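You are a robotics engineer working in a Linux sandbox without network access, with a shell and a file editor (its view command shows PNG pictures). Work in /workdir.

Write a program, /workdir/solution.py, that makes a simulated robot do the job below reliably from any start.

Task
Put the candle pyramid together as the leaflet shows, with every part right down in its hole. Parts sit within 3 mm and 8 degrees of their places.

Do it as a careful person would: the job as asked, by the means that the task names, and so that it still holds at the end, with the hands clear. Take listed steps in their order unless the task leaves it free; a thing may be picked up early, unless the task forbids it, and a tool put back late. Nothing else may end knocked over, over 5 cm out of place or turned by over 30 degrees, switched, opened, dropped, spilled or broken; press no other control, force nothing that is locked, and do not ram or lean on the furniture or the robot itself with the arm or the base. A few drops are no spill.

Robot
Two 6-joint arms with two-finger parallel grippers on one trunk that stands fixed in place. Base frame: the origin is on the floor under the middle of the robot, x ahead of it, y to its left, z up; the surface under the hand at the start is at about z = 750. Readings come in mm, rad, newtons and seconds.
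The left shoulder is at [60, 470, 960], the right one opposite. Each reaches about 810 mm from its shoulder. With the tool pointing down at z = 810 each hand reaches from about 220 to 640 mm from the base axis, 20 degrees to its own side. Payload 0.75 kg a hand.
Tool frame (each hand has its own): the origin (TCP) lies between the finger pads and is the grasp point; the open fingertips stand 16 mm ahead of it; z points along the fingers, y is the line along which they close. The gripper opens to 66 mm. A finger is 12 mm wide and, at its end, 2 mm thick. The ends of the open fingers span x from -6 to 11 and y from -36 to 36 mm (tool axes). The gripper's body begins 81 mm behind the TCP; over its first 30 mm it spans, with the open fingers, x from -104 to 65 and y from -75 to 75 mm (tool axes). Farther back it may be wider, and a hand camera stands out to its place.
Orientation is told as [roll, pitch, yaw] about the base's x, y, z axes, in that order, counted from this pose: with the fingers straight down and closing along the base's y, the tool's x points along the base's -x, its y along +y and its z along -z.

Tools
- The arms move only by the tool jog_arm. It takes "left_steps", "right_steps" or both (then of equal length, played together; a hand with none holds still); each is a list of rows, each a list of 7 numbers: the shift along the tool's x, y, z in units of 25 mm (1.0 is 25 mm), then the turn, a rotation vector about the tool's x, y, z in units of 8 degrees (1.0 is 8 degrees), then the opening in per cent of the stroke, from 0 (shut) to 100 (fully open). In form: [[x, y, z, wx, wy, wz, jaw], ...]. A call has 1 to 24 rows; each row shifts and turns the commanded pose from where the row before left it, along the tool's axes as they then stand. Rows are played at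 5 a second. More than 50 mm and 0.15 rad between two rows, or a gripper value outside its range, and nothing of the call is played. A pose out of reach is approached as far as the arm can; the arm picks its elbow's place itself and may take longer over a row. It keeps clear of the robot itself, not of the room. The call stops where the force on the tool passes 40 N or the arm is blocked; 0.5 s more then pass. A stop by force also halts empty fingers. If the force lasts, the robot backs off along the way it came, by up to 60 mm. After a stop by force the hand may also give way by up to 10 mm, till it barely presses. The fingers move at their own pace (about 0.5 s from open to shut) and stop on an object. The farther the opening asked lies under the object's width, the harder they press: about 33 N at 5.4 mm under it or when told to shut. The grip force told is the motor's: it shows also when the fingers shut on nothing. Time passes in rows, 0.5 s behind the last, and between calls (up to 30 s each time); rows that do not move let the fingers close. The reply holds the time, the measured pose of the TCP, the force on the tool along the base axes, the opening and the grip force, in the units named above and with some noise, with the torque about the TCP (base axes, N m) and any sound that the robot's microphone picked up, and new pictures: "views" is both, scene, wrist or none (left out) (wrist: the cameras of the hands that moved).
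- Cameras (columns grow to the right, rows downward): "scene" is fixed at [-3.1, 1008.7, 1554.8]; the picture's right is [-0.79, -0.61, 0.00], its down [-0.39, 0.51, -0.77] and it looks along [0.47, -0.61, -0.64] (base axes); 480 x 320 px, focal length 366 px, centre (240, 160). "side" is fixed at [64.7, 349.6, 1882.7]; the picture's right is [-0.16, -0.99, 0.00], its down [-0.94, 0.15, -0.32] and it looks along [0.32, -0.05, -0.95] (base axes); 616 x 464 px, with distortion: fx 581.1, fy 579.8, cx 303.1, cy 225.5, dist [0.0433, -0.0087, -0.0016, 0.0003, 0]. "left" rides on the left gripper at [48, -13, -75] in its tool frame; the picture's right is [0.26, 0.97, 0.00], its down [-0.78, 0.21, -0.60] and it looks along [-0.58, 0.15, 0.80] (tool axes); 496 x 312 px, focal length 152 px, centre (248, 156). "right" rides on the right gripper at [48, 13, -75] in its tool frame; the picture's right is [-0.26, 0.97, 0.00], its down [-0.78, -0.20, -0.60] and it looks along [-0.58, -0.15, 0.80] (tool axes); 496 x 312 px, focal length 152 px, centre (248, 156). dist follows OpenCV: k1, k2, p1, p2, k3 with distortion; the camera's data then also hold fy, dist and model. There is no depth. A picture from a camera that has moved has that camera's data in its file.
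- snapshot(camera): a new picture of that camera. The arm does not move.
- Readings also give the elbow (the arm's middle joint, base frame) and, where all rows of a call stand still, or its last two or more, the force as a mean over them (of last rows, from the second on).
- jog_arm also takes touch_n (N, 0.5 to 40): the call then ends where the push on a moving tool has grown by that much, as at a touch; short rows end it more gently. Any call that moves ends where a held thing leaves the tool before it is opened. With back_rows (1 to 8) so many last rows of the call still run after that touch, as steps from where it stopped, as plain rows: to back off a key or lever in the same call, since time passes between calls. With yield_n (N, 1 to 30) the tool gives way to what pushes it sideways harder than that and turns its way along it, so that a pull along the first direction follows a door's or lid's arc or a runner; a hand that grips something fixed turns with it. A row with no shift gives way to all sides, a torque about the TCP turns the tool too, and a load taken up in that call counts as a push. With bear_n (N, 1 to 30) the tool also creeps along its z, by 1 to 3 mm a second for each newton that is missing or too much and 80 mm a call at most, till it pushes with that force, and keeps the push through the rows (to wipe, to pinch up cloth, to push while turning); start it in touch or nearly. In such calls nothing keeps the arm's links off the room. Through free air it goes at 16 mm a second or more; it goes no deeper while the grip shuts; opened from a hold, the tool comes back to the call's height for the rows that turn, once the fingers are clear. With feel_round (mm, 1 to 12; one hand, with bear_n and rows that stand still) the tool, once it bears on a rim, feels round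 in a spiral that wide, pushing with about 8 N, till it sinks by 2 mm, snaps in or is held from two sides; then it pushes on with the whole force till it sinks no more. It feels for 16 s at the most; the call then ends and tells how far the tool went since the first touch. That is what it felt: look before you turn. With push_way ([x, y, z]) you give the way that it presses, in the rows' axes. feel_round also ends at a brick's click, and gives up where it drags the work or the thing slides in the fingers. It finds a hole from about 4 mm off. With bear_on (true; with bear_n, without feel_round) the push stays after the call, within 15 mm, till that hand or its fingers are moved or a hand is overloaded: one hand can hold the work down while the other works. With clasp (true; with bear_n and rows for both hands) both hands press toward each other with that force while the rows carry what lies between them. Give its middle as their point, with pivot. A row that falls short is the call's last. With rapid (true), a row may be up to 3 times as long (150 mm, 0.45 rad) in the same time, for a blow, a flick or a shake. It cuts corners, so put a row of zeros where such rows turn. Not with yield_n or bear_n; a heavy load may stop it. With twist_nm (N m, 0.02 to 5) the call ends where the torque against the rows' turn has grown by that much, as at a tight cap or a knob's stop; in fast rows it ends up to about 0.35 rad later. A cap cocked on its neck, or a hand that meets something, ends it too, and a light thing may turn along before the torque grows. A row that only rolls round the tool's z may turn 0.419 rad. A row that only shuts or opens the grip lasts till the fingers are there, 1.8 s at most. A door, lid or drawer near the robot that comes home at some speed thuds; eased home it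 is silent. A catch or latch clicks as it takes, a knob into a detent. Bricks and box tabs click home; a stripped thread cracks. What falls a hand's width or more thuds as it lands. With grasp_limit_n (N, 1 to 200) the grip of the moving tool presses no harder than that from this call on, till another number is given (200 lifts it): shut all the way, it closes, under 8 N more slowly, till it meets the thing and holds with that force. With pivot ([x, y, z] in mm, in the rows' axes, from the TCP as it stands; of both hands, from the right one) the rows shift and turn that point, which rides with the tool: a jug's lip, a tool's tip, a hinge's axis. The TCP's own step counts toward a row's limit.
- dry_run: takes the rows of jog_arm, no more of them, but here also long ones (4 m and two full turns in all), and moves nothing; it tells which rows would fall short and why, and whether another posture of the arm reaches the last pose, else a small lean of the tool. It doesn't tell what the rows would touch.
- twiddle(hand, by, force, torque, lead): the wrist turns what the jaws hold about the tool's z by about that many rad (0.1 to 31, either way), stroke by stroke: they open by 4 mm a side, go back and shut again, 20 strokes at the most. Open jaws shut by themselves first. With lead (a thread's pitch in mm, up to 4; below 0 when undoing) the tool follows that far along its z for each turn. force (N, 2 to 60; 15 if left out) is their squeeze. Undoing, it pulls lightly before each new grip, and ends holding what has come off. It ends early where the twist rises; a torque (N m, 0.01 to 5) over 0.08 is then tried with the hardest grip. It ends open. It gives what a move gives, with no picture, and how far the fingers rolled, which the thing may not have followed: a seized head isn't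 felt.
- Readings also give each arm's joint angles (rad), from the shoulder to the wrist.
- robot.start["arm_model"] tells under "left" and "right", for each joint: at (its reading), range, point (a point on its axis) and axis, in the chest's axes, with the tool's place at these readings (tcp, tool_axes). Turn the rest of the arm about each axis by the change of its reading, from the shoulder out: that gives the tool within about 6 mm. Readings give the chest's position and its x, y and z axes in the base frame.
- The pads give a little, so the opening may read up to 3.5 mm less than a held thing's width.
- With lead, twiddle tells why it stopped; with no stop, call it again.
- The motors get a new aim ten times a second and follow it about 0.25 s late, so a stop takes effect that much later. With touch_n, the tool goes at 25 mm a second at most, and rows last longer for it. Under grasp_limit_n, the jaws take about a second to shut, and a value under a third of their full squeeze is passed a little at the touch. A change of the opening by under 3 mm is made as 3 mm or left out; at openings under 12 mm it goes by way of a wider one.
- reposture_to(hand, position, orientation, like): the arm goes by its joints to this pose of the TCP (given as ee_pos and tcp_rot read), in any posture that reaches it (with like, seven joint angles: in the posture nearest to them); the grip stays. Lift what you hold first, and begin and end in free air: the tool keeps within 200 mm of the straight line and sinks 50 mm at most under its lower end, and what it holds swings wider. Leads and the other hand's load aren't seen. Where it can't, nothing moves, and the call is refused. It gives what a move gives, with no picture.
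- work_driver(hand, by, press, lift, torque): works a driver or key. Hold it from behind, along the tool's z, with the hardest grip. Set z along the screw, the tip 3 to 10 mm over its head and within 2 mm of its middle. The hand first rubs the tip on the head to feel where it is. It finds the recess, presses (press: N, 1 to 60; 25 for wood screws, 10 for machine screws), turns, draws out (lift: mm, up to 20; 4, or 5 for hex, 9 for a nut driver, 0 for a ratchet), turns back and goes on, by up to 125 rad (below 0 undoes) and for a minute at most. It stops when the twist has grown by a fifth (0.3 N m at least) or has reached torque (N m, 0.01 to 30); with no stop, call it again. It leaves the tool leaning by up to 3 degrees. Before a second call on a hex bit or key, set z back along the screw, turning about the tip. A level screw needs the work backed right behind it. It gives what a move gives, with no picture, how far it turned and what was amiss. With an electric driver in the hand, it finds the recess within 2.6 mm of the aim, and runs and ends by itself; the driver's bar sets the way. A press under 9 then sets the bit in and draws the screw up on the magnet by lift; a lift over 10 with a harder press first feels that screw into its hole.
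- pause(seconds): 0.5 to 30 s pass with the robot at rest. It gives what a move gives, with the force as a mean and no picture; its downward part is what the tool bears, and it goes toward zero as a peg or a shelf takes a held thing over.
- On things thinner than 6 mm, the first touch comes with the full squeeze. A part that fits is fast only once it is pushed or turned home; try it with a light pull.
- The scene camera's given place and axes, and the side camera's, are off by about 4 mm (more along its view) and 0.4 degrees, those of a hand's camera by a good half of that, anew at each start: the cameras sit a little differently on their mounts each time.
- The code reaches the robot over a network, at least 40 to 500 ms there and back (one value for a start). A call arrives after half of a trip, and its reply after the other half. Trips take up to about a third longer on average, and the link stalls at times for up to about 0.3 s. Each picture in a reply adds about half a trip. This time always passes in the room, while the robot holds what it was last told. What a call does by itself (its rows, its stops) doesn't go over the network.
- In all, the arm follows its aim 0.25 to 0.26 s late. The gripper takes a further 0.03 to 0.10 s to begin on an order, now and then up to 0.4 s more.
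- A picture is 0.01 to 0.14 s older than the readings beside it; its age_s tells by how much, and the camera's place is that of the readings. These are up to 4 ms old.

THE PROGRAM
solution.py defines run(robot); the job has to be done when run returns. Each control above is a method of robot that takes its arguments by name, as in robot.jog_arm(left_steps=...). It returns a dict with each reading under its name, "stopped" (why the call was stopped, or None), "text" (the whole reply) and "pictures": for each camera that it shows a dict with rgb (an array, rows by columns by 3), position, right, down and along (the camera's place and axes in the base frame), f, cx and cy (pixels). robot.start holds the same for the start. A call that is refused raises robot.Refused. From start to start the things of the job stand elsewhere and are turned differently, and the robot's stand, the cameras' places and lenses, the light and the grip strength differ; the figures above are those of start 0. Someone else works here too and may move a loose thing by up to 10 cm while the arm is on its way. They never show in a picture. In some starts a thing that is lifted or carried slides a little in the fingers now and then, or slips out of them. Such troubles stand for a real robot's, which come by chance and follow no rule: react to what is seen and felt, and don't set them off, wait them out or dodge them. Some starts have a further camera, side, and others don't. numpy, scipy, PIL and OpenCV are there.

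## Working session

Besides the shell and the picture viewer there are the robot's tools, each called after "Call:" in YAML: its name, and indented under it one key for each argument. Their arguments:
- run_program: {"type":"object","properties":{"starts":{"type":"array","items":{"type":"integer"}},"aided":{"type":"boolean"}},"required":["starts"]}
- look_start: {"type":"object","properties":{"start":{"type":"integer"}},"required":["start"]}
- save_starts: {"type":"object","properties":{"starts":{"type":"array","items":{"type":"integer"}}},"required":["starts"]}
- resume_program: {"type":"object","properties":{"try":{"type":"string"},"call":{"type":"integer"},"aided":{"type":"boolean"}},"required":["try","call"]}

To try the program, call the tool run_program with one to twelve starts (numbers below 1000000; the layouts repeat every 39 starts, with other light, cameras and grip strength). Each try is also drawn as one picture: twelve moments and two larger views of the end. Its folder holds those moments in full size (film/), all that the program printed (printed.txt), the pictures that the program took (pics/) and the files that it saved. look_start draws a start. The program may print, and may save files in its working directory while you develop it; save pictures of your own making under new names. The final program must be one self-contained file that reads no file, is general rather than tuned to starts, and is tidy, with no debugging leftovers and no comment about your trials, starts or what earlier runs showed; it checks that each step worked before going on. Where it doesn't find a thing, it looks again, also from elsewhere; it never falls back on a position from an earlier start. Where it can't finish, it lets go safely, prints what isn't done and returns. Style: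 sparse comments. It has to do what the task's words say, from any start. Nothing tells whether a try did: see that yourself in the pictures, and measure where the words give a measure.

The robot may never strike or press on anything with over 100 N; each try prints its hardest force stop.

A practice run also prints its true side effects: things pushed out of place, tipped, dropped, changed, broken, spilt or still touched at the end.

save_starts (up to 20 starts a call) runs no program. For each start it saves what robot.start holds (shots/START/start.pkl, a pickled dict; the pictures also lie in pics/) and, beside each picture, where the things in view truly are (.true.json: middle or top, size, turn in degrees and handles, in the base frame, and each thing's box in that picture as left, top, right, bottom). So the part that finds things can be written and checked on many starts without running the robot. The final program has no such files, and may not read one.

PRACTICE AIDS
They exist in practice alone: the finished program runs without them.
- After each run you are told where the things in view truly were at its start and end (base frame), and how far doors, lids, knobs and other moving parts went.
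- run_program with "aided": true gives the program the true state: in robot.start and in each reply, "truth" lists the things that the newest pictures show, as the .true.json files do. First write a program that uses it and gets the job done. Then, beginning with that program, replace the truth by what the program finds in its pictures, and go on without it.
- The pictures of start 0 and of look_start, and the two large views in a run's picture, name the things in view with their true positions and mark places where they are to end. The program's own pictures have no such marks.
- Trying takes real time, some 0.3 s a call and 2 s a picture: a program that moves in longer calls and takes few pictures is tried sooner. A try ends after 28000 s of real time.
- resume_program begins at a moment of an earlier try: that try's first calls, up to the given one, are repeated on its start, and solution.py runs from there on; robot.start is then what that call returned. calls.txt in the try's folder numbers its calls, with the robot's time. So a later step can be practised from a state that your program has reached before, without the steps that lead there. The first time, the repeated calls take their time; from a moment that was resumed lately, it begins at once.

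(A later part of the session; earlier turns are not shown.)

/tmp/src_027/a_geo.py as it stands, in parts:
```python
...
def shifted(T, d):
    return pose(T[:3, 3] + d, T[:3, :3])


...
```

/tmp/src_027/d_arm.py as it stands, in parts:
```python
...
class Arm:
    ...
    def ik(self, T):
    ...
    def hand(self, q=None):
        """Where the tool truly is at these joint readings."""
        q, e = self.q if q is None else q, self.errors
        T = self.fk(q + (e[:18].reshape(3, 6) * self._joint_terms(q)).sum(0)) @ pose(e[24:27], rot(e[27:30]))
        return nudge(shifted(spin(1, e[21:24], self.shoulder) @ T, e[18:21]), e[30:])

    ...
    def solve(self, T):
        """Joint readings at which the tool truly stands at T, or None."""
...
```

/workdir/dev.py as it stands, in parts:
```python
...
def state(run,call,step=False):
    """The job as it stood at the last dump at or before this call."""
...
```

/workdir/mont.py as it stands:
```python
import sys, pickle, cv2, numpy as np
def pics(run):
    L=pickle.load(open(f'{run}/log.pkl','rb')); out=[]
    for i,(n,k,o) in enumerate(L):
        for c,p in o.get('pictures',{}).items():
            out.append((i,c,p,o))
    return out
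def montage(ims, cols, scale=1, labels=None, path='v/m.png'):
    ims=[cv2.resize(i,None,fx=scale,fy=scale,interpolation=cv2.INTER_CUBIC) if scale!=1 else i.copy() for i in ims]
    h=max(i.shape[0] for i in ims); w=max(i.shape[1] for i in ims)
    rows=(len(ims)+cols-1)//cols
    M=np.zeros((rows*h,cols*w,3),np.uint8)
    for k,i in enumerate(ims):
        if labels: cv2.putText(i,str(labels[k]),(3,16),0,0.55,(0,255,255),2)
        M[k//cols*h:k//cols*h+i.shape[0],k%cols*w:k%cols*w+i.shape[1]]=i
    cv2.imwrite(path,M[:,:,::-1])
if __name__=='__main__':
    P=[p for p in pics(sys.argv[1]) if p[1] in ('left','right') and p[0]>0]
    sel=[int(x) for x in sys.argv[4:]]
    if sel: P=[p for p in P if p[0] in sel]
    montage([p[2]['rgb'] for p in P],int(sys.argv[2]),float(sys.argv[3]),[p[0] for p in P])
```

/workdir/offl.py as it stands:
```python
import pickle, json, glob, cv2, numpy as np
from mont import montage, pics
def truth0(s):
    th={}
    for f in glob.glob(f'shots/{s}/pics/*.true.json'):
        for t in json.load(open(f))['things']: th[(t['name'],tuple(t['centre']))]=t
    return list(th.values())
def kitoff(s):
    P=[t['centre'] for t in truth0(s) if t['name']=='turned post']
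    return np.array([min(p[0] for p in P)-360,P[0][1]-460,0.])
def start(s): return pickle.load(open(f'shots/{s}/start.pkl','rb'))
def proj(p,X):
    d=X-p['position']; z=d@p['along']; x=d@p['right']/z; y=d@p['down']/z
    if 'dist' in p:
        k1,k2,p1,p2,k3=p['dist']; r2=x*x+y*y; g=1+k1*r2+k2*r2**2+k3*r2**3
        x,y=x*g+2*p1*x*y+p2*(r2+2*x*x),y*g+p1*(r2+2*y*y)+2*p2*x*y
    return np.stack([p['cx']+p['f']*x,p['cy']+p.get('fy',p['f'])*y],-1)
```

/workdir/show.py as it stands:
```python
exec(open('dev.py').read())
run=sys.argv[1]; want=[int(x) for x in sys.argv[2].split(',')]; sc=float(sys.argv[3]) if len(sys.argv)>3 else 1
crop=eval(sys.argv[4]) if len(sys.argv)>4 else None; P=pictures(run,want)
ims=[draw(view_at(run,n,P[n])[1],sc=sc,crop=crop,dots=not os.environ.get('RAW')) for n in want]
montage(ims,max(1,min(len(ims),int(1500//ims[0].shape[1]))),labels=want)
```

```bash
cd /workdir && cat src/d_arm.py; cat t80.py; cat trc.sh; . ./trc.sh; grep -n "TROUBLE" runs/027_start111/trace.txt
```

```text
# ---------------------------------------------------------------- the arms

def finger_shape(side):
    def inner(z):
        return 0.75 + 0.087 * (15 - z)

    mirror, s = np.diag([1.0, side, 1, 1]), Shape(1.5)
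    blade = [(x, inner(18) + t, 18) for x in (-2.2, 7.8) for t in (0, 1.4)]
    blade += [(x, y, z) for x, z in ((-26.2, -53.9), (19.5, -39.4)) for y in (inner(z), 26.8)]
    knuckle = [(17.4 + 10 * math.cos(a), -48.8 + 10 * math.sin(a)) for a in np.radians([-70, -25, 15, 50, 85])]
    s.hull(BLACK, apply(mirror, blade))
    s.hull(BLACK, apply(mirror, [(x, y, z) for x, z in knuckle + [(0, -50)] for y in (inner(z), 27)]), edges=False)
    s.box(BLACK, (-17, 19), (inner(-57), 27), (-90, -52), mirror, edges=False).done()
    s.edges = s.edges[(s.edges[:, 2] > -30) | ((s.edges[:, 2] > -48) & (s.edges[:, 0] < 0))]
    return s


FINGERS = {side: finger_shape(side) for side in (1, -1)}
PALM = Shape().box(OTHER, (-50, 50), (-75, 75), (-150, -81), edges=False).box(
    OTHER, (-104, 66), (-32, 32), (-150, -81), edges=False).box(
    OTHER, (32, 68), (-32, 32), (-90, -58), edges=False).lathe(OTHER, [(42, -235), (42, -150)]).done()
LINK = Shape().lathe(OTHER, [(50, -30), (50, 310)]).done()
# How far each joint rests from its aim after it has turned down, and up; and how far that may differ.
LAG = np.radians([[0.3, 1.6, 0.9, 0.12, 0.14, 0.24], [-0.28, 0.27, 0.12, -0.12, -0.11, -0.2]])
LAG_RANGE = np.radians([0.15, 0.6, 0.35, 0.08, 0.12, 0.12])
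WEIGHTS = np.array([[8.0], [8], [8.5]]) / 1000 * (np.arange(6) <= [[1], [2], [5]])
WRIST_SAG = np.radians([0, 0, 0, 0.78, 0.6, 0])
# Spread of the errors learnt from pictures: zero, give and gain of each joint, stand, tool, rest at this posture.
ERRORS = np.r_[np.array([1, 1, 1.2, 2.5, 2, 2.5, 0.01, 0.1, 0.2, 0.5, 0.7, 0.01, 0.4, 0.5, 0.3, 0.3, 0.5, 0.2]) * DEG,
               5, 4, 4, np.full(3, 0.4 * DEG), 1, 1, 2.5, np.full(3, 0.3 * DEG), 1, 1, 1, np.full(3, 0.22 * DEG)]


class Arm:
    def __init__(self, robot, side):
        self.robot, self.side = robot, side
        model = robot.start['arm_model'][side]
        points, axes, at, ranges = (np.delete(model[k], 2, 0) for k in ('point', 'axis', 'at', 'range'))
        self.signs = np.where([1, 0, 0, 1, 0, 1], np.sign(axes[0, 2]), 1.0)
        self.shoulder = points[1] + robot.start['chest position']
        upper = points[2] - points[1]
        self.upper, self.fore, self.palm = norm(upper), norm(points[4] - points[2]), norm(model['tcp'] - points[4])
        self.crook = math.atan2((rot(-Z * at[0] * self.signs[0]) @ upper)[0], upper[2]) - at[1]
        self.low, self.high = ranges[:, 0] + 0.08, ranges[:, 1] - 0.08
        self.low[4] = 0.2
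        self.lag = LAG.copy()
        self.errors, self.doubt = np.zeros(len(ERRORS)), np.diag(ERRORS ** 2)
        self.q, self.opening, self.node, self.body = None, 100.0, None, None
        self.read(robot.start)
        self.aim, self.in_step = self.q.copy(), False
        self.mount = inv(self.fk(self.q)) @ camera_pose(robot.start['pictures'][side])

    def frames(self, q):
        waist = rot(Z * q[0])
        fore = waist @ rot(Y * (q[1] + q[2]))
        rolled = fore @ rot(Z * q[3])
        R = rolled @ rot(Y * q[4]) @ rot(Z * q[5])
        elbow = self.shoulder + waist @ (math.sin(q[1] + self.crook), 0, math.cos(q[1] + self.crook)) * self.upper
        wrist = elbow + fore[:, 2] * self.fore
        return (pose(wrist + R[:, 2] * self.palm, R), np.array([self.shoulder] * 2 + [elbow] + [wrist] * 3),
                np.array([Z, waist[:, 1], waist[:, 1], fore[:, 2], rolled[:, 1], R[:, 2]]))

    def fk(self, q):
        return self.frames(q)[0]

    def jacobian(self, q, point=(0, 0, 0)):
        T, points, axes = self.frames(q)
        return np.vstack([cross(axes, apply(T, point) - points).T, axes.T])

    def ik(self, T):
        w = T[:3, 3] - T[:3, 2] * self.palm - self.shoulder
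        d, a, b = norm(w), self.upper, self.fore
        if not 100 < d < a + b - 0.5:
            return None
        down, q0 = math.atan2(math.hypot(w[0], w[1]), w[2]), math.atan2(w[1], w[0])
        q1 = down - math.acos((a * a + d * d - b * b) / (2 * a * d)) - self.crook
        pitch = down + math.acos((b * b + d * d - a * a) / (2 * b * d))
        R = (rot(Z * q0) @ rot(Y * pitch)).T @ T[:3, :3]
        return np.array([q0, q1, pitch - q1, math.atan2(R[1, 2], R[0, 2]), math.acos(np.clip(R[2, 2], -1, 1)),
                         math.atan2(R[2, 1], -R[2, 0])])

    def allows(self, q):
        return q is not None and (q > self.low).all() and (q < self.high).all()

    def weight(self, q):
        """Rough torque of the arm's own weight at each joint, in N m."""
        T, points, axes = self.frames(q)
        middles = np.vstack([(points[1:3] + 2 * points[2:4]) / 3, points[3] + 75 * T[:3, 2]])
        return (WEIGHTS * dot(middles[:, None] - points, cross(axes, Z))).sum(0)

    def lags(self, q):
        weight = self.weight(q)
        load = np.r_[1, np.clip(weight[1:3] / (6.5, 4.2), (0.3, 0.6), 2), 1, 1, 1]
        return self.lag * load + WRIST_SAG * weight

    def _joint_terms(self, q):
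        return np.array([np.ones(6), self.weight(q), q - (0, 0.3, 1.3, 0, 1, 0)])

    def hand(self, q=None):
        """Where the tool truly is at these joint readings."""
        q, e = self.q if q is None else q, self.errors
        T = self.fk(q + (e[:18].reshape(3, 6) * self._joint_terms(q)).sum(0)) @ pose(e[24:27], rot(e[27:30]))
        return nudge(shifted(spin(1, e[21:24], self.shoulder) @ T, e[18:21]), e[30:])

    def error_rates(self):
        T, J = self.fk(self.q), self.jacobian(self.q)
        stand = np.eye(6)
        stand[:3, 3:] = cross(np.eye(3), T[:3, 3] - self.shoulder).T
        return np.hstack([*(J * t for t in self._joint_terms(self.q)), stand, np.kron(np.eye(2), T[:3, :3]), np.eye(6)])

    def belief(self):
        H = self.error_rates()
        return self.hand(), H @ self.doubt @ H.T + spread(0.12, 0.03)

    def learn(self, T, cov):
        """Takes in the tool's pose and its covariance after a fit that began from belief()."""
        mean, before = self.belief()
        gain = self.doubt @ self.error_rates().T @ np.linalg.inv(before)
        self.errors = self.errors + gain @ gap(T, mean)
        self.doubt = self.doubt - gain @ (before - cov) @ gain.T
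        self.errors[30:] += gap(T, self.hand())

    def lose_bearings(self):
        self.doubt[18:24, 18:24] += spread(3, (0.05, 0.05, 0.6))

    def solve(self, T):
        """Joint readings at which the tool truly stands at T, or None."""
        aim = T
        for _ in range(4):
            q = self.ik(aim)
            if q is None:
                return None
            miss = gap(T, self.hand(q))
            if norm(miss[:3]) < 0.03:
                break
            aim = nudge(aim, miss)
        return q if self.allows(q) else None

    def read(self, reply):
        q = np.delete(reply[self.side + '_joint angles'], 2) * self.signs
        roll, pitch, yaw = reply[self.side + '_tcp_rot']
        T = pose(reply[self.side + '_ee_pos'], rot(Z * yaw) @ rot(Y * pitch) @ rot(X * roll) @ np.diag([-1.0, 1, -1]))
        weights = np.array([8, 8, 8, 1500, 1500, 1500.0])
        J = self.jacobian(q) * weights[:, None]
        q = q + np.linalg.solve(J.T @ J + 2500 ** 2 * np.eye(6), J.T @ (weights * gap(T, self.fk(q))))
        if self.q is not None:
            keep = np.where(np.arange(len(ERRORS)) < 30, 1, math.exp(-norm(q - self.q) / 0.8))
            self.errors = self.errors * keep
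            self.doubt = self.doubt * np.outer(keep, keep) + np.diag((1 - keep ** 2) * ERRORS ** 2)
        self.q, self.width, self.reply = q, reply[self.side + '_gripper_width'], reply

    def links(self, q=None):
        _, points, _ = self.frames(self.q if q is None else q)
        return [pose(a, swing(Z, b - a)) for a, b in (points[1:3], points[2:4])]


def camera_pose(picture):
    U, _, V = np.linalg.svd(np.c_[picture['right'], picture['down'], picture['along']])
    return pose(picture['position'], U @ V)


def finger_nodes(hand, width):
    return [Node(pose((0, side * width / 2, 0)), hand, shape) for side, shape in FINGERS.items()]
from dev import *
run,n=sys.argv[1],int(sys.argv[2])
j=state(run,n); c=j.cell
print('kit',c.kit.T[:3,3],'dragged',j.dragged(),'drags',j.drags,'turns',j.turns,j.shifts_tried)
for p in c.parts:
    if not p.seat:
        print(p.kind.name,p.node.T[:3,3],rotvec(p.node.T[:3,:3])/DEG,p.node.T[:3,:3].round(2).tolist(),'moves',p.moves,'tries',p.tries,'holder',in_holder(p) is not None,'lowest',lowest(p))
        for arm in c.arms:
            s=Site(c,arm,p,p.world())
            print(arm.side,'rise',s.rise,'reachable',sum(bool(s.reachable(g)) for g in p.kind.grasps),'stances',[(k,round(s.stance(g).cost,1)) for k,g in enumerate(p.kind.grasps) if s.stance(g)],
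              'up',[(k,round(s.stance(g).cost,1)) for k,g in enumerate(UPTURNED) if s.stance(g)])
trc () 
{ 
    awk -v a=$2 -v b=$3 '$1>=a && $1<=b' runs/$1/trace.txt | sed -E 's/ s 0\.[0-9]+//; s/  +/ /g' | awk '{ if ($2=="o"||$2=="P") printf "%s; ", $0; else printf "\n%s\n", $0 }' | grep -v '^$'
}
122:615 ! TROUBLE out of the reach of the left arm in take>slide>solved
123:619 ! TROUBLE out of the reach of the left arm in recover>withdraw>slide>solved
124:622 ! TROUBLE out of the reach of the left arm in recover>withdraw>slide>solved
125:625 ! TROUBLE out of the reach of the left arm in recover>withdraw>slide>solved
126:628 ! TROUBLE out of the reach of the left arm in recover>withdraw>slide>solved
127:631 ! TROUBLE out of the reach of the left arm in recover>withdraw>slide>solved
128:634 ! TROUBLE out of the reach of the left arm in recover>withdraw>slide>solved
```

```bash
cd /workdir && . ./trc.sh; trc 027_start111 595 640; cat dev.py; cat > t88.py <<'E'
from dev import *
j=state('027_start111',617); c=j.cell; a=c.left
print(np.degrees(a.q),np.degrees(a.low),np.degrees(a.high))
T=a.hand()
for h in (0,3,6,15,30,45):
    q=a.ik(shifted(T,Z*h)); print(h,None if q is None else np.degrees(q), a.solve(shifted(T,Z*h)) is not None)
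E
python t88.py
```

```text
615 ! TROUBLE out of the reach of the left arm in take>slide>solved
619 ! TROUBLE out of the reach of the left arm in recover>withdraw>slide>solved
622 ! TROUBLE out of the reach of the left arm in recover>withdraw>slide>solved
625 ! TROUBLE out of the reach of the left arm in recover>withdraw>slide>solved
628 ! TROUBLE out of the reach of the left arm in recover>withdraw>slide>solved
631 ! TROUBLE out of the reach of the left arm in recover>withdraw>slide>solved
634 ! TROUBLE out of the reach of the left arm in recover>withdraw>slide>solved
import glob, pickle, sys, time, os
exec(compile(''.join(open(f).read() for f in sorted(glob.glob('/workdir/src/?_*.py'))),'all.py','exec'))
import offl
from mont import montage
np.set_printoptions(suppress=True,linewidth=200,precision=2)
def rec(run):
    f=open(f'{run}/rec.pkl','rb'); out=[]
    try:
        while 1: out.append(pickle.load(f))
    except EOFError: return out
def dec(o):
    if isinstance(o,dict) and o.get('pictures'): o=dict(o,pictures={c:dict(p,rgb=cv2.imdecode(p['rgb'],1)) if p['rgb'].ndim<3 else p for c,p in o['pictures'].items()})
    return o
def draw(view,targets=None,sc=2,crop=None,dots=True):
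    im=cv2.resize((255*(view.rgb/255.)**0.8).astype(np.uint8),None,fx=sc,fy=sc,interpolation=cv2.INTER_CUBIC)
    e=Edges(view,[b for b in view.bodies if b.shape not in (ROOM,LINK,PALM)] if targets is None else targets)
    if len(e.uv) and dots:
        r,q=e.search(2)
        for uv,a,b in zip(e.uv,r,q):
            u,v=np.round((uv+0.5)*sc-0.5).astype(int); im[v-(sc>1.5):v+1,u-(sc>1.5):u+1]=(0,255,255) if abs(a)<.9 and b>.25 else (255,0,255)
    if crop: im=im[int(crop[1]*sc):int(crop[3]*sc),int(crop[0]*sc):int(crop[2]*sc)].copy()
    return im
class Done(BaseException): pass
class Replay:
    class Refused(Exception): pass
    def __init__(s,run,stop=None): s.R=rec(run); s.start=dec(s.R[0][2]); s.n=0; s.stop=min(stop or 10**6,len(s.R)-1); s.bad=0
    def __getattr__(s,name):
        def f(**k):
            if s.n>=s.stop: raise Done()
            s.n+=1; n,kk,o=s.R[s.n]
            if n!=name or set(k)!=set(kk) or any(np.shape(k[a])!=np.shape(kk[a]) for a in k):
                if not s.bad: print('DIVERGED at',s.n,name,n)
                s.bad+=1
                if n!=name: raise Done()
            if isinstance(o,str): raise s.Refused(o)
            return dec(o)
        return f
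def replay(run,stop=None,patch=None,quiet=True,src=None):
    import io,contextlib
    G={'__name__':'sol'}; exec(compile(open(src or run+'/solution.py').read(),'sol.py','exec'),G); r=Replay(run,stop); G['ROBOT']=r
    if patch: patch(G)
    cwd=os.getcwd(); os.chdir('/tmp')
    try:
        with contextlib.redirect_stdout(io.StringIO() if quiet else sys.stdout): G['run'](r)
    except Done as e:
        tb=e.__traceback__; G['FRAMES']=[]
        while tb: G['FRAMES'].append(tb.tb_frame); tb=tb.tb_next
    except Exception as e: print('ended by',repr(e))
    finally: os.chdir(cwd)
    if r.bad: print('diverged',r.bad)
    return G

def _shapes(): return [KIT, BASE, ROOM, STAND, LINK, PALM, FINGERS[1], FINGERS[-1], UNSEEN] + [k.shape for k in KINDS]
class _U(pickle.Unpickler):
    def persistent_load(s,p):
        return {'class':lambda:globals()[p[1]],'kind':lambda:next(k for k in KINDS if k.name==p[1]),'shape':lambda:_shapes()[p[1]],'none':lambda:None}[p[0]]()
def state(run,call,step=False):
    """The job as it stood at the last dump at or before this call."""
    import io
    f=open('runs/%s/states.pkl'%run,'rb'); last=None
    while 1:
        try: n,st,b=pickle.load(f)
        except EOFError: break
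        if n>call: break
        if st or not step: last=b
    return _U(io.BytesIO(last)).load()
def pictures(run,calls):
    f=open('runs/%s/rec.pkl'%run,'rb'); out={}
    for n in range(max(calls)+1):
        o=pickle.load(f)[2]
        if n in calls: out[n]=dec(o)['pictures']
    return out
def view_at(run,n,pic=None):
    j=state(run,n); c=j.cell; (name,p),=(pic or pictures(run,[n])[n]).items()
    if name in c.fixed: return j,View(p,c.fixed[name],c.mat(name,p),c.stage())
    arm=getattr(c,name); T=arm.node.T; bodies=[b for b in c.stage() if b is not arm.body]; arm.node.T=T
    return j,View(p,Node(arm.mount,arm.node),c.mat(name,p),bodies,arm.node)
[-28.89  54.99  26.    -2.71  87.19  -0.94] [-170.42  -99.42    6.58 -170.42   11.46 -170.42] [170.42  65.42 173.42 170.42 121.42 170.42]
0 [-29.83  54.9   26.55  -0.48  86.82   0.4 ] True
3 [-29.83  55.25  25.29  -0.48  87.73   0.4 ] True
6 [-29.83  55.67  23.89  -0.48  88.71   0.39] True
15 [-29.83  57.82  17.9   -0.48  92.55   0.36] True
30 None False
45 None False
```

```bash
cd /workdir && for r in 85 99 90 93; do echo "== $r"; grep -E "forget|unsure|closer|NOT SEATED|TROUBLE|survey|audit" runs/027_start$r/trace.txt | cut -c1-150 | head -42; done
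```

```text
== 85
29 == survey 19 seated 0
134 ! NOT SEATED fir [-2.9,10.5,0.6] t 1 s 0.9
134 ! TROUBLE the fir is not right down in step>advance>carry_out
387 == audit [] 7
606 == audit [0.4] 12
785 ! unsure look 0.74
788 ! unsure look 0.7
953 ! TROUBLE there is no way to bring a vane to its place in step>advance
978 == survey 19 seated 18
978 ! TROUBLE there is no way to bring a vane to its place in step>advance
1013 ! closer look candle 0.58
1016 == survey 19 seated 18
1016 ! TROUBLE there is no way to bring a vane to its place in step>advance
1055 == survey 19 seated 18
1055 ! TROUBLE there is no way to bring a vane to its place in step>advance
1082 ! closer look vane 0.64
1086 ! unsure look 0
1100 ! closer look vane 0.64
1104 ! unsure look 0
1104 ! NOT SEATED vane [0,0,0.8] t 4 s None
1104 ! closer look vane 0.4
1105 ! unsure look 0
1109 ! TROUBLE the vane is not where it was in seated
1109 ! forget vane
1111 == survey 18 seated 17
1111 ! TROUBLE there is no way to bring a vane to its place in step>advance
1153 == survey 19 seated 17
1153 ! TROUBLE there is no way to bring a vane to its place in step>advance
== 99
29 == survey 19 seated 0
386 == audit [] 7
542 ! TROUBLE the hub shaft is not where it was in take>seize>reach>review>track_loose
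544 ! forget hub shaft
566 ! closer look candle 0.41
572 == survey 19 seated 10
702 == audit [0.8] 12
1263 ! TROUBLE the vane is not where it was in approach>reach>travel>follow>play
1265 ! forget vane
1287 ! closer look vane 0.58
1301 ! closer look vane 0.61
1305 ! unsure look 0.03
1307 == survey 19 seated 18
1307 ! TROUBLE there is no way to bring a vane to its place in step>advance
1310 ! unsure look 0
1331 ! closer look vane 0.6
1347 == survey 19 seated 18
1347 ! TROUBLE there is no way to bring a vane to its place in step>advance
1371 ! forget candle
1386 == survey 18 seated 17
1386 ! TROUBLE a candle is missing in step
1425 == survey 18 seated 17
1425 ! TROUBLE a candle is missing in step
1449 ! closer look vane 0.64
1467 == survey 18 seated 17
1467 ! TROUBLE a candle is missing in step
== 90
29 == survey 19 seated 0
333 ! TROUBLE the post is not where it was in approach>reach>travel>follow>play
335 ! forget post
358 == survey 19 seated 6
438 == audit [] 7
442 ! TROUBLE the cross frame is not where it was in take>seize>reach>review>track_loose
444 ! forget cross frame
479 == survey 19 seated 7
954 ! TROUBLE the candle does not go in in run>enter
966 ! forget candle
990 ! forget vane
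990 ! closer look fir 0.6
1007 ! closer look candle 0.65
1008 ! closer look fir 0.61
1014 == survey 19 seated 11
1111 == audit [0.1] 12
1612 ! TROUBLE the vane hangs badly in the hand in approach>review
1623 ! forget vane
1645 ! closer look vane 0.49
1646 ! TROUBLE the vane is not where it was in seated
1650 ! unsure look 0
1650 ! closer look post 0.59
1651 ! unsure look 0
1666 ! closer look vane 0.64
1667 ! closer look vane 0.49
1672 ! unsure look 0
1672 ! closer look post 0.61
1673 ! unsure look 0
1673 ! closer look candle 0.6
1674 ! unsure look 0
1680 == survey 19 seated 16
2076 == audit [2.4,1.6] 19
== 93
29 == survey 19 seated 0
178 ! unsure look 0.53
178 ! TROUBLE the post is not where it was in seated
182 ! unsure look 0.49
182 ! TROUBLE the post is not where it was in seated
184 ! forget post
205 ! forget snowman
205 ! forget fir
220 == survey 18 seated 1
241 ! TROUBLE no clear way for the left arm in approach>reach>travel>route
286 ! TROUBLE the fir hangs badly in the hand in approach>review
299 ! forget fir
333 ! forget hub shaft
335 == survey 19 seated 1
362 ! TROUBLE the fir hangs badly in the hand in approach>review
374 ! forget fir
395 ! forget snowman
410 == survey 19 seated 1
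424 ! unsure look 0.26
484 ! TROUBLE the grip on the snowman is wrong in take>seize
507 ! forget snowman
522 == survey 19 seated 2
544 ! unsure look 0.59
770 == audit [] 7
871 ! unsure look 0.25
893 ! forget candle
908 == survey 19 seated 9
1196 == audit [0.1] 12
1702 ! NOT SEATED vane [0,0,0.8] t 3.9 s None
1702 ! closer look vane None
1706 ! unsure look 0
1706 == audit [0.6,0.8] 19
```

```bash
cd /workdir && python show.py 027_start85 "1086,1104,785,788" 1.5 2>&1 | tail -3; . ./trc.sh; trc 027_start85 1078 1112
```

```text
1082 ! closer look vane 0.64
1083 doubt vane [0,0,0.8] t 4.1 s None
1086 ! unsure look 0
1086 seated vane [0.2,0.1,0.8] t 3.1
1100 ! closer look vane 0.64
1101 doubt vane [0,0,0.8] t 4 s None
1104 ! unsure look 0
1104 ! NOT SEATED vane [0,0,0.8] t 4 s None
1104 ! closer look vane 0.4
1105 ! unsure look 0
1105 doubt vane [0,0,0.8] t 4.2 s None
1109 ! TROUBLE the vane is not where it was in seated
1109 ! forget vane
1111 == survey 18 seated 17
1111 ! TROUBLE there is no way to bring a vane to its place in step>advance
```

View /workdir/v/m.png

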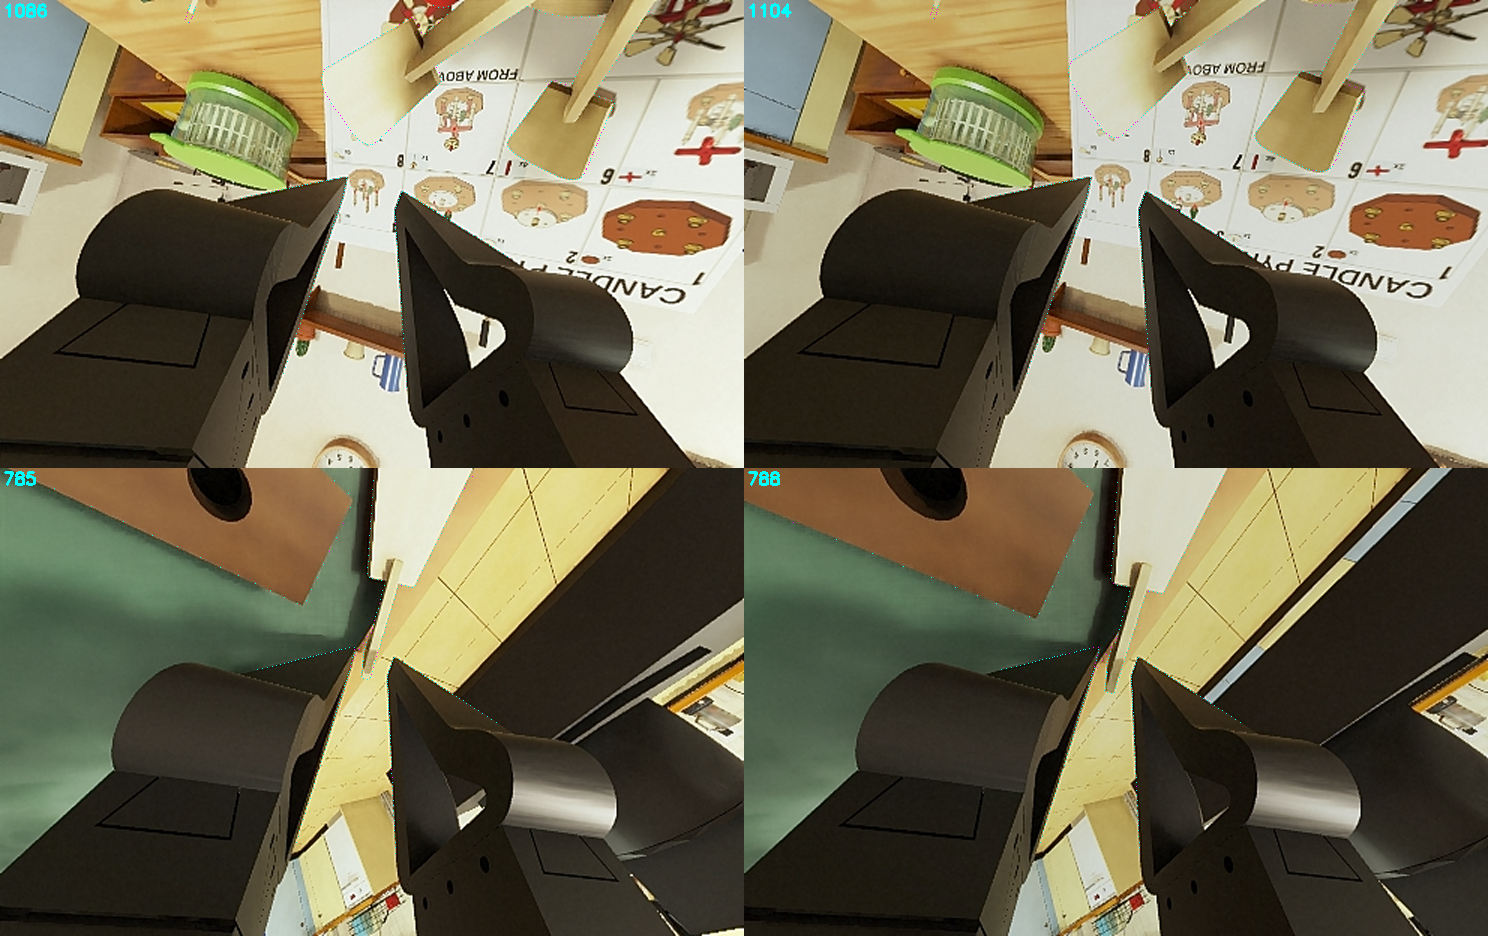

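```bash
cd /workdir && cat ed.py; grep -n "def hole" -A12 src/a_geo.py; grep -n "def distance" -A22 src/a_geo.py; grep -n "^def spin" -A5 src/a_geo.py; grep -n "^def spread" -A8 src/a_geo.py; grep -n "^def support" -A14 src/c_vision.py
```

```text
def sub(path,*pairs):
    path='/workdir/'+path; s=open(path).read()
    for a,b in pairs:
        assert a in s,(path,a)
        s=s.replace(a,b)
    open(path,'w').write(s)
def between(path,a,b,new):
    path='/workdir/'+path; s=open(path).read(); i=s.index(a); j=s.index(b,i+1) if b else len(s)
    open(path,'w').write(s[:i]+new+s[j:])
155:    def hole(self, at, r, facing=Z, colour=HOLE):
156-        out, along = self._circle(r)
157-        self._edge(np.add(at, r * out), along, facing, out, 2 * math.pi * r / len(out), colour)
158-        return self
159-
160-    def slot(self, xs, ys, z, T=np.eye(4)):
161-        corners = apply(T, [(xs[0], ys[0], z), (xs[1], ys[0], z), (xs[1], ys[1], z), (xs[0], ys[1], z)])
162-        for a, b in zip(corners, np.roll(corners, -1, 0)):
163-            P, along, spacing = self._line(a, b)
164-            self._edge(P, along, Z, cross(along, Z), spacing, HOLE)
165-        return self
166-
167-    def done(self):
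264:    def distance(self, P, within=30.0):
265-        """Signed distance of points from the shape, cut off at `within`."""
266-        best = np.full(len(P), within)
267-        b = self.balls
268-        i, k = np.nonzero(dot(P, P)[:, None] - 2 * P @ b[:, :3].T + dot(b[:, :3], b[:, :3]) < (b[:, 3] + within) ** 2)
269-        round_ = k < len(self.cones)
270-        c = self.cones[k[round_]]
271-        o = P[i[round_]] - c[:, :3]
272-        h = dot(o, c[:, 3:6])
273-        side = np.sqrt(np.maximum(dot(o, o) - h * h, 0)) - c[:, 6] - (c[:, 7] - c[:, 6]) * np.clip(h / c[:, 8], 0, 1)
274-        end = np.maximum(-h, h - c[:, 8])
275-        np.minimum.at(best, i[round_], np.where((side > 0) & (end > 0), np.hypot(side, end), np.maximum(side, end)))
276-        for h in np.unique(k[~round_]):
277-            planes, m = self.hulls[h - len(self.cones)][0], i[k == h]
278-            best[m] = np.minimum(best[m], (P[m] @ planes[:, :3].T + planes[:, 3]).max(1))
279-        return best
280-
281-
282-def cast(bodies, eye, rays):
283-    """Nearest hit among (shape, pose) pairs: distance, colour and the body's index."""
284-    depth, colour, which = np.full(len(rays), np.inf), np.full(len(rays), OTHER), np.full(len(rays), -1)
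285-    for n, (shape, T) in enumerate(bodies):
286-        v = apply(T, shape.middle) - eye
54:def spin(angle, axis=Z, about=(0, 0, 0)):
55-    R = rot(np.asarray(axis, float) * angle)
56-    return pose(np.asarray(about, float) - R @ about, R)
57-
58-
59-def inv(T):
210:def support(views, targets, only=None):
211-    """Share of the targets' outline, or of that of one material, which the pictures bear out, and its number of points."""
212-    good = count = 0
213-    for view in views:
214-        e = Edges(view, targets)
215-        if len(e.uv):
216-            r, quality = e.search(2)
217-            borne = (np.minimum(quality * 2.5, 1) / (1 + (r / 0.9) ** 4))[(e.inner == only) | (only is None)]
218-            good, count = good + borne.sum(), count + len(borne)
219-    return good / (count + 3), count
220-
221-
222-def align(views, targets, node, cov, tries=500):
223-    """Coarse search for a node's pose by the materials on both sides of the outlines."""
224-    sets = []
```

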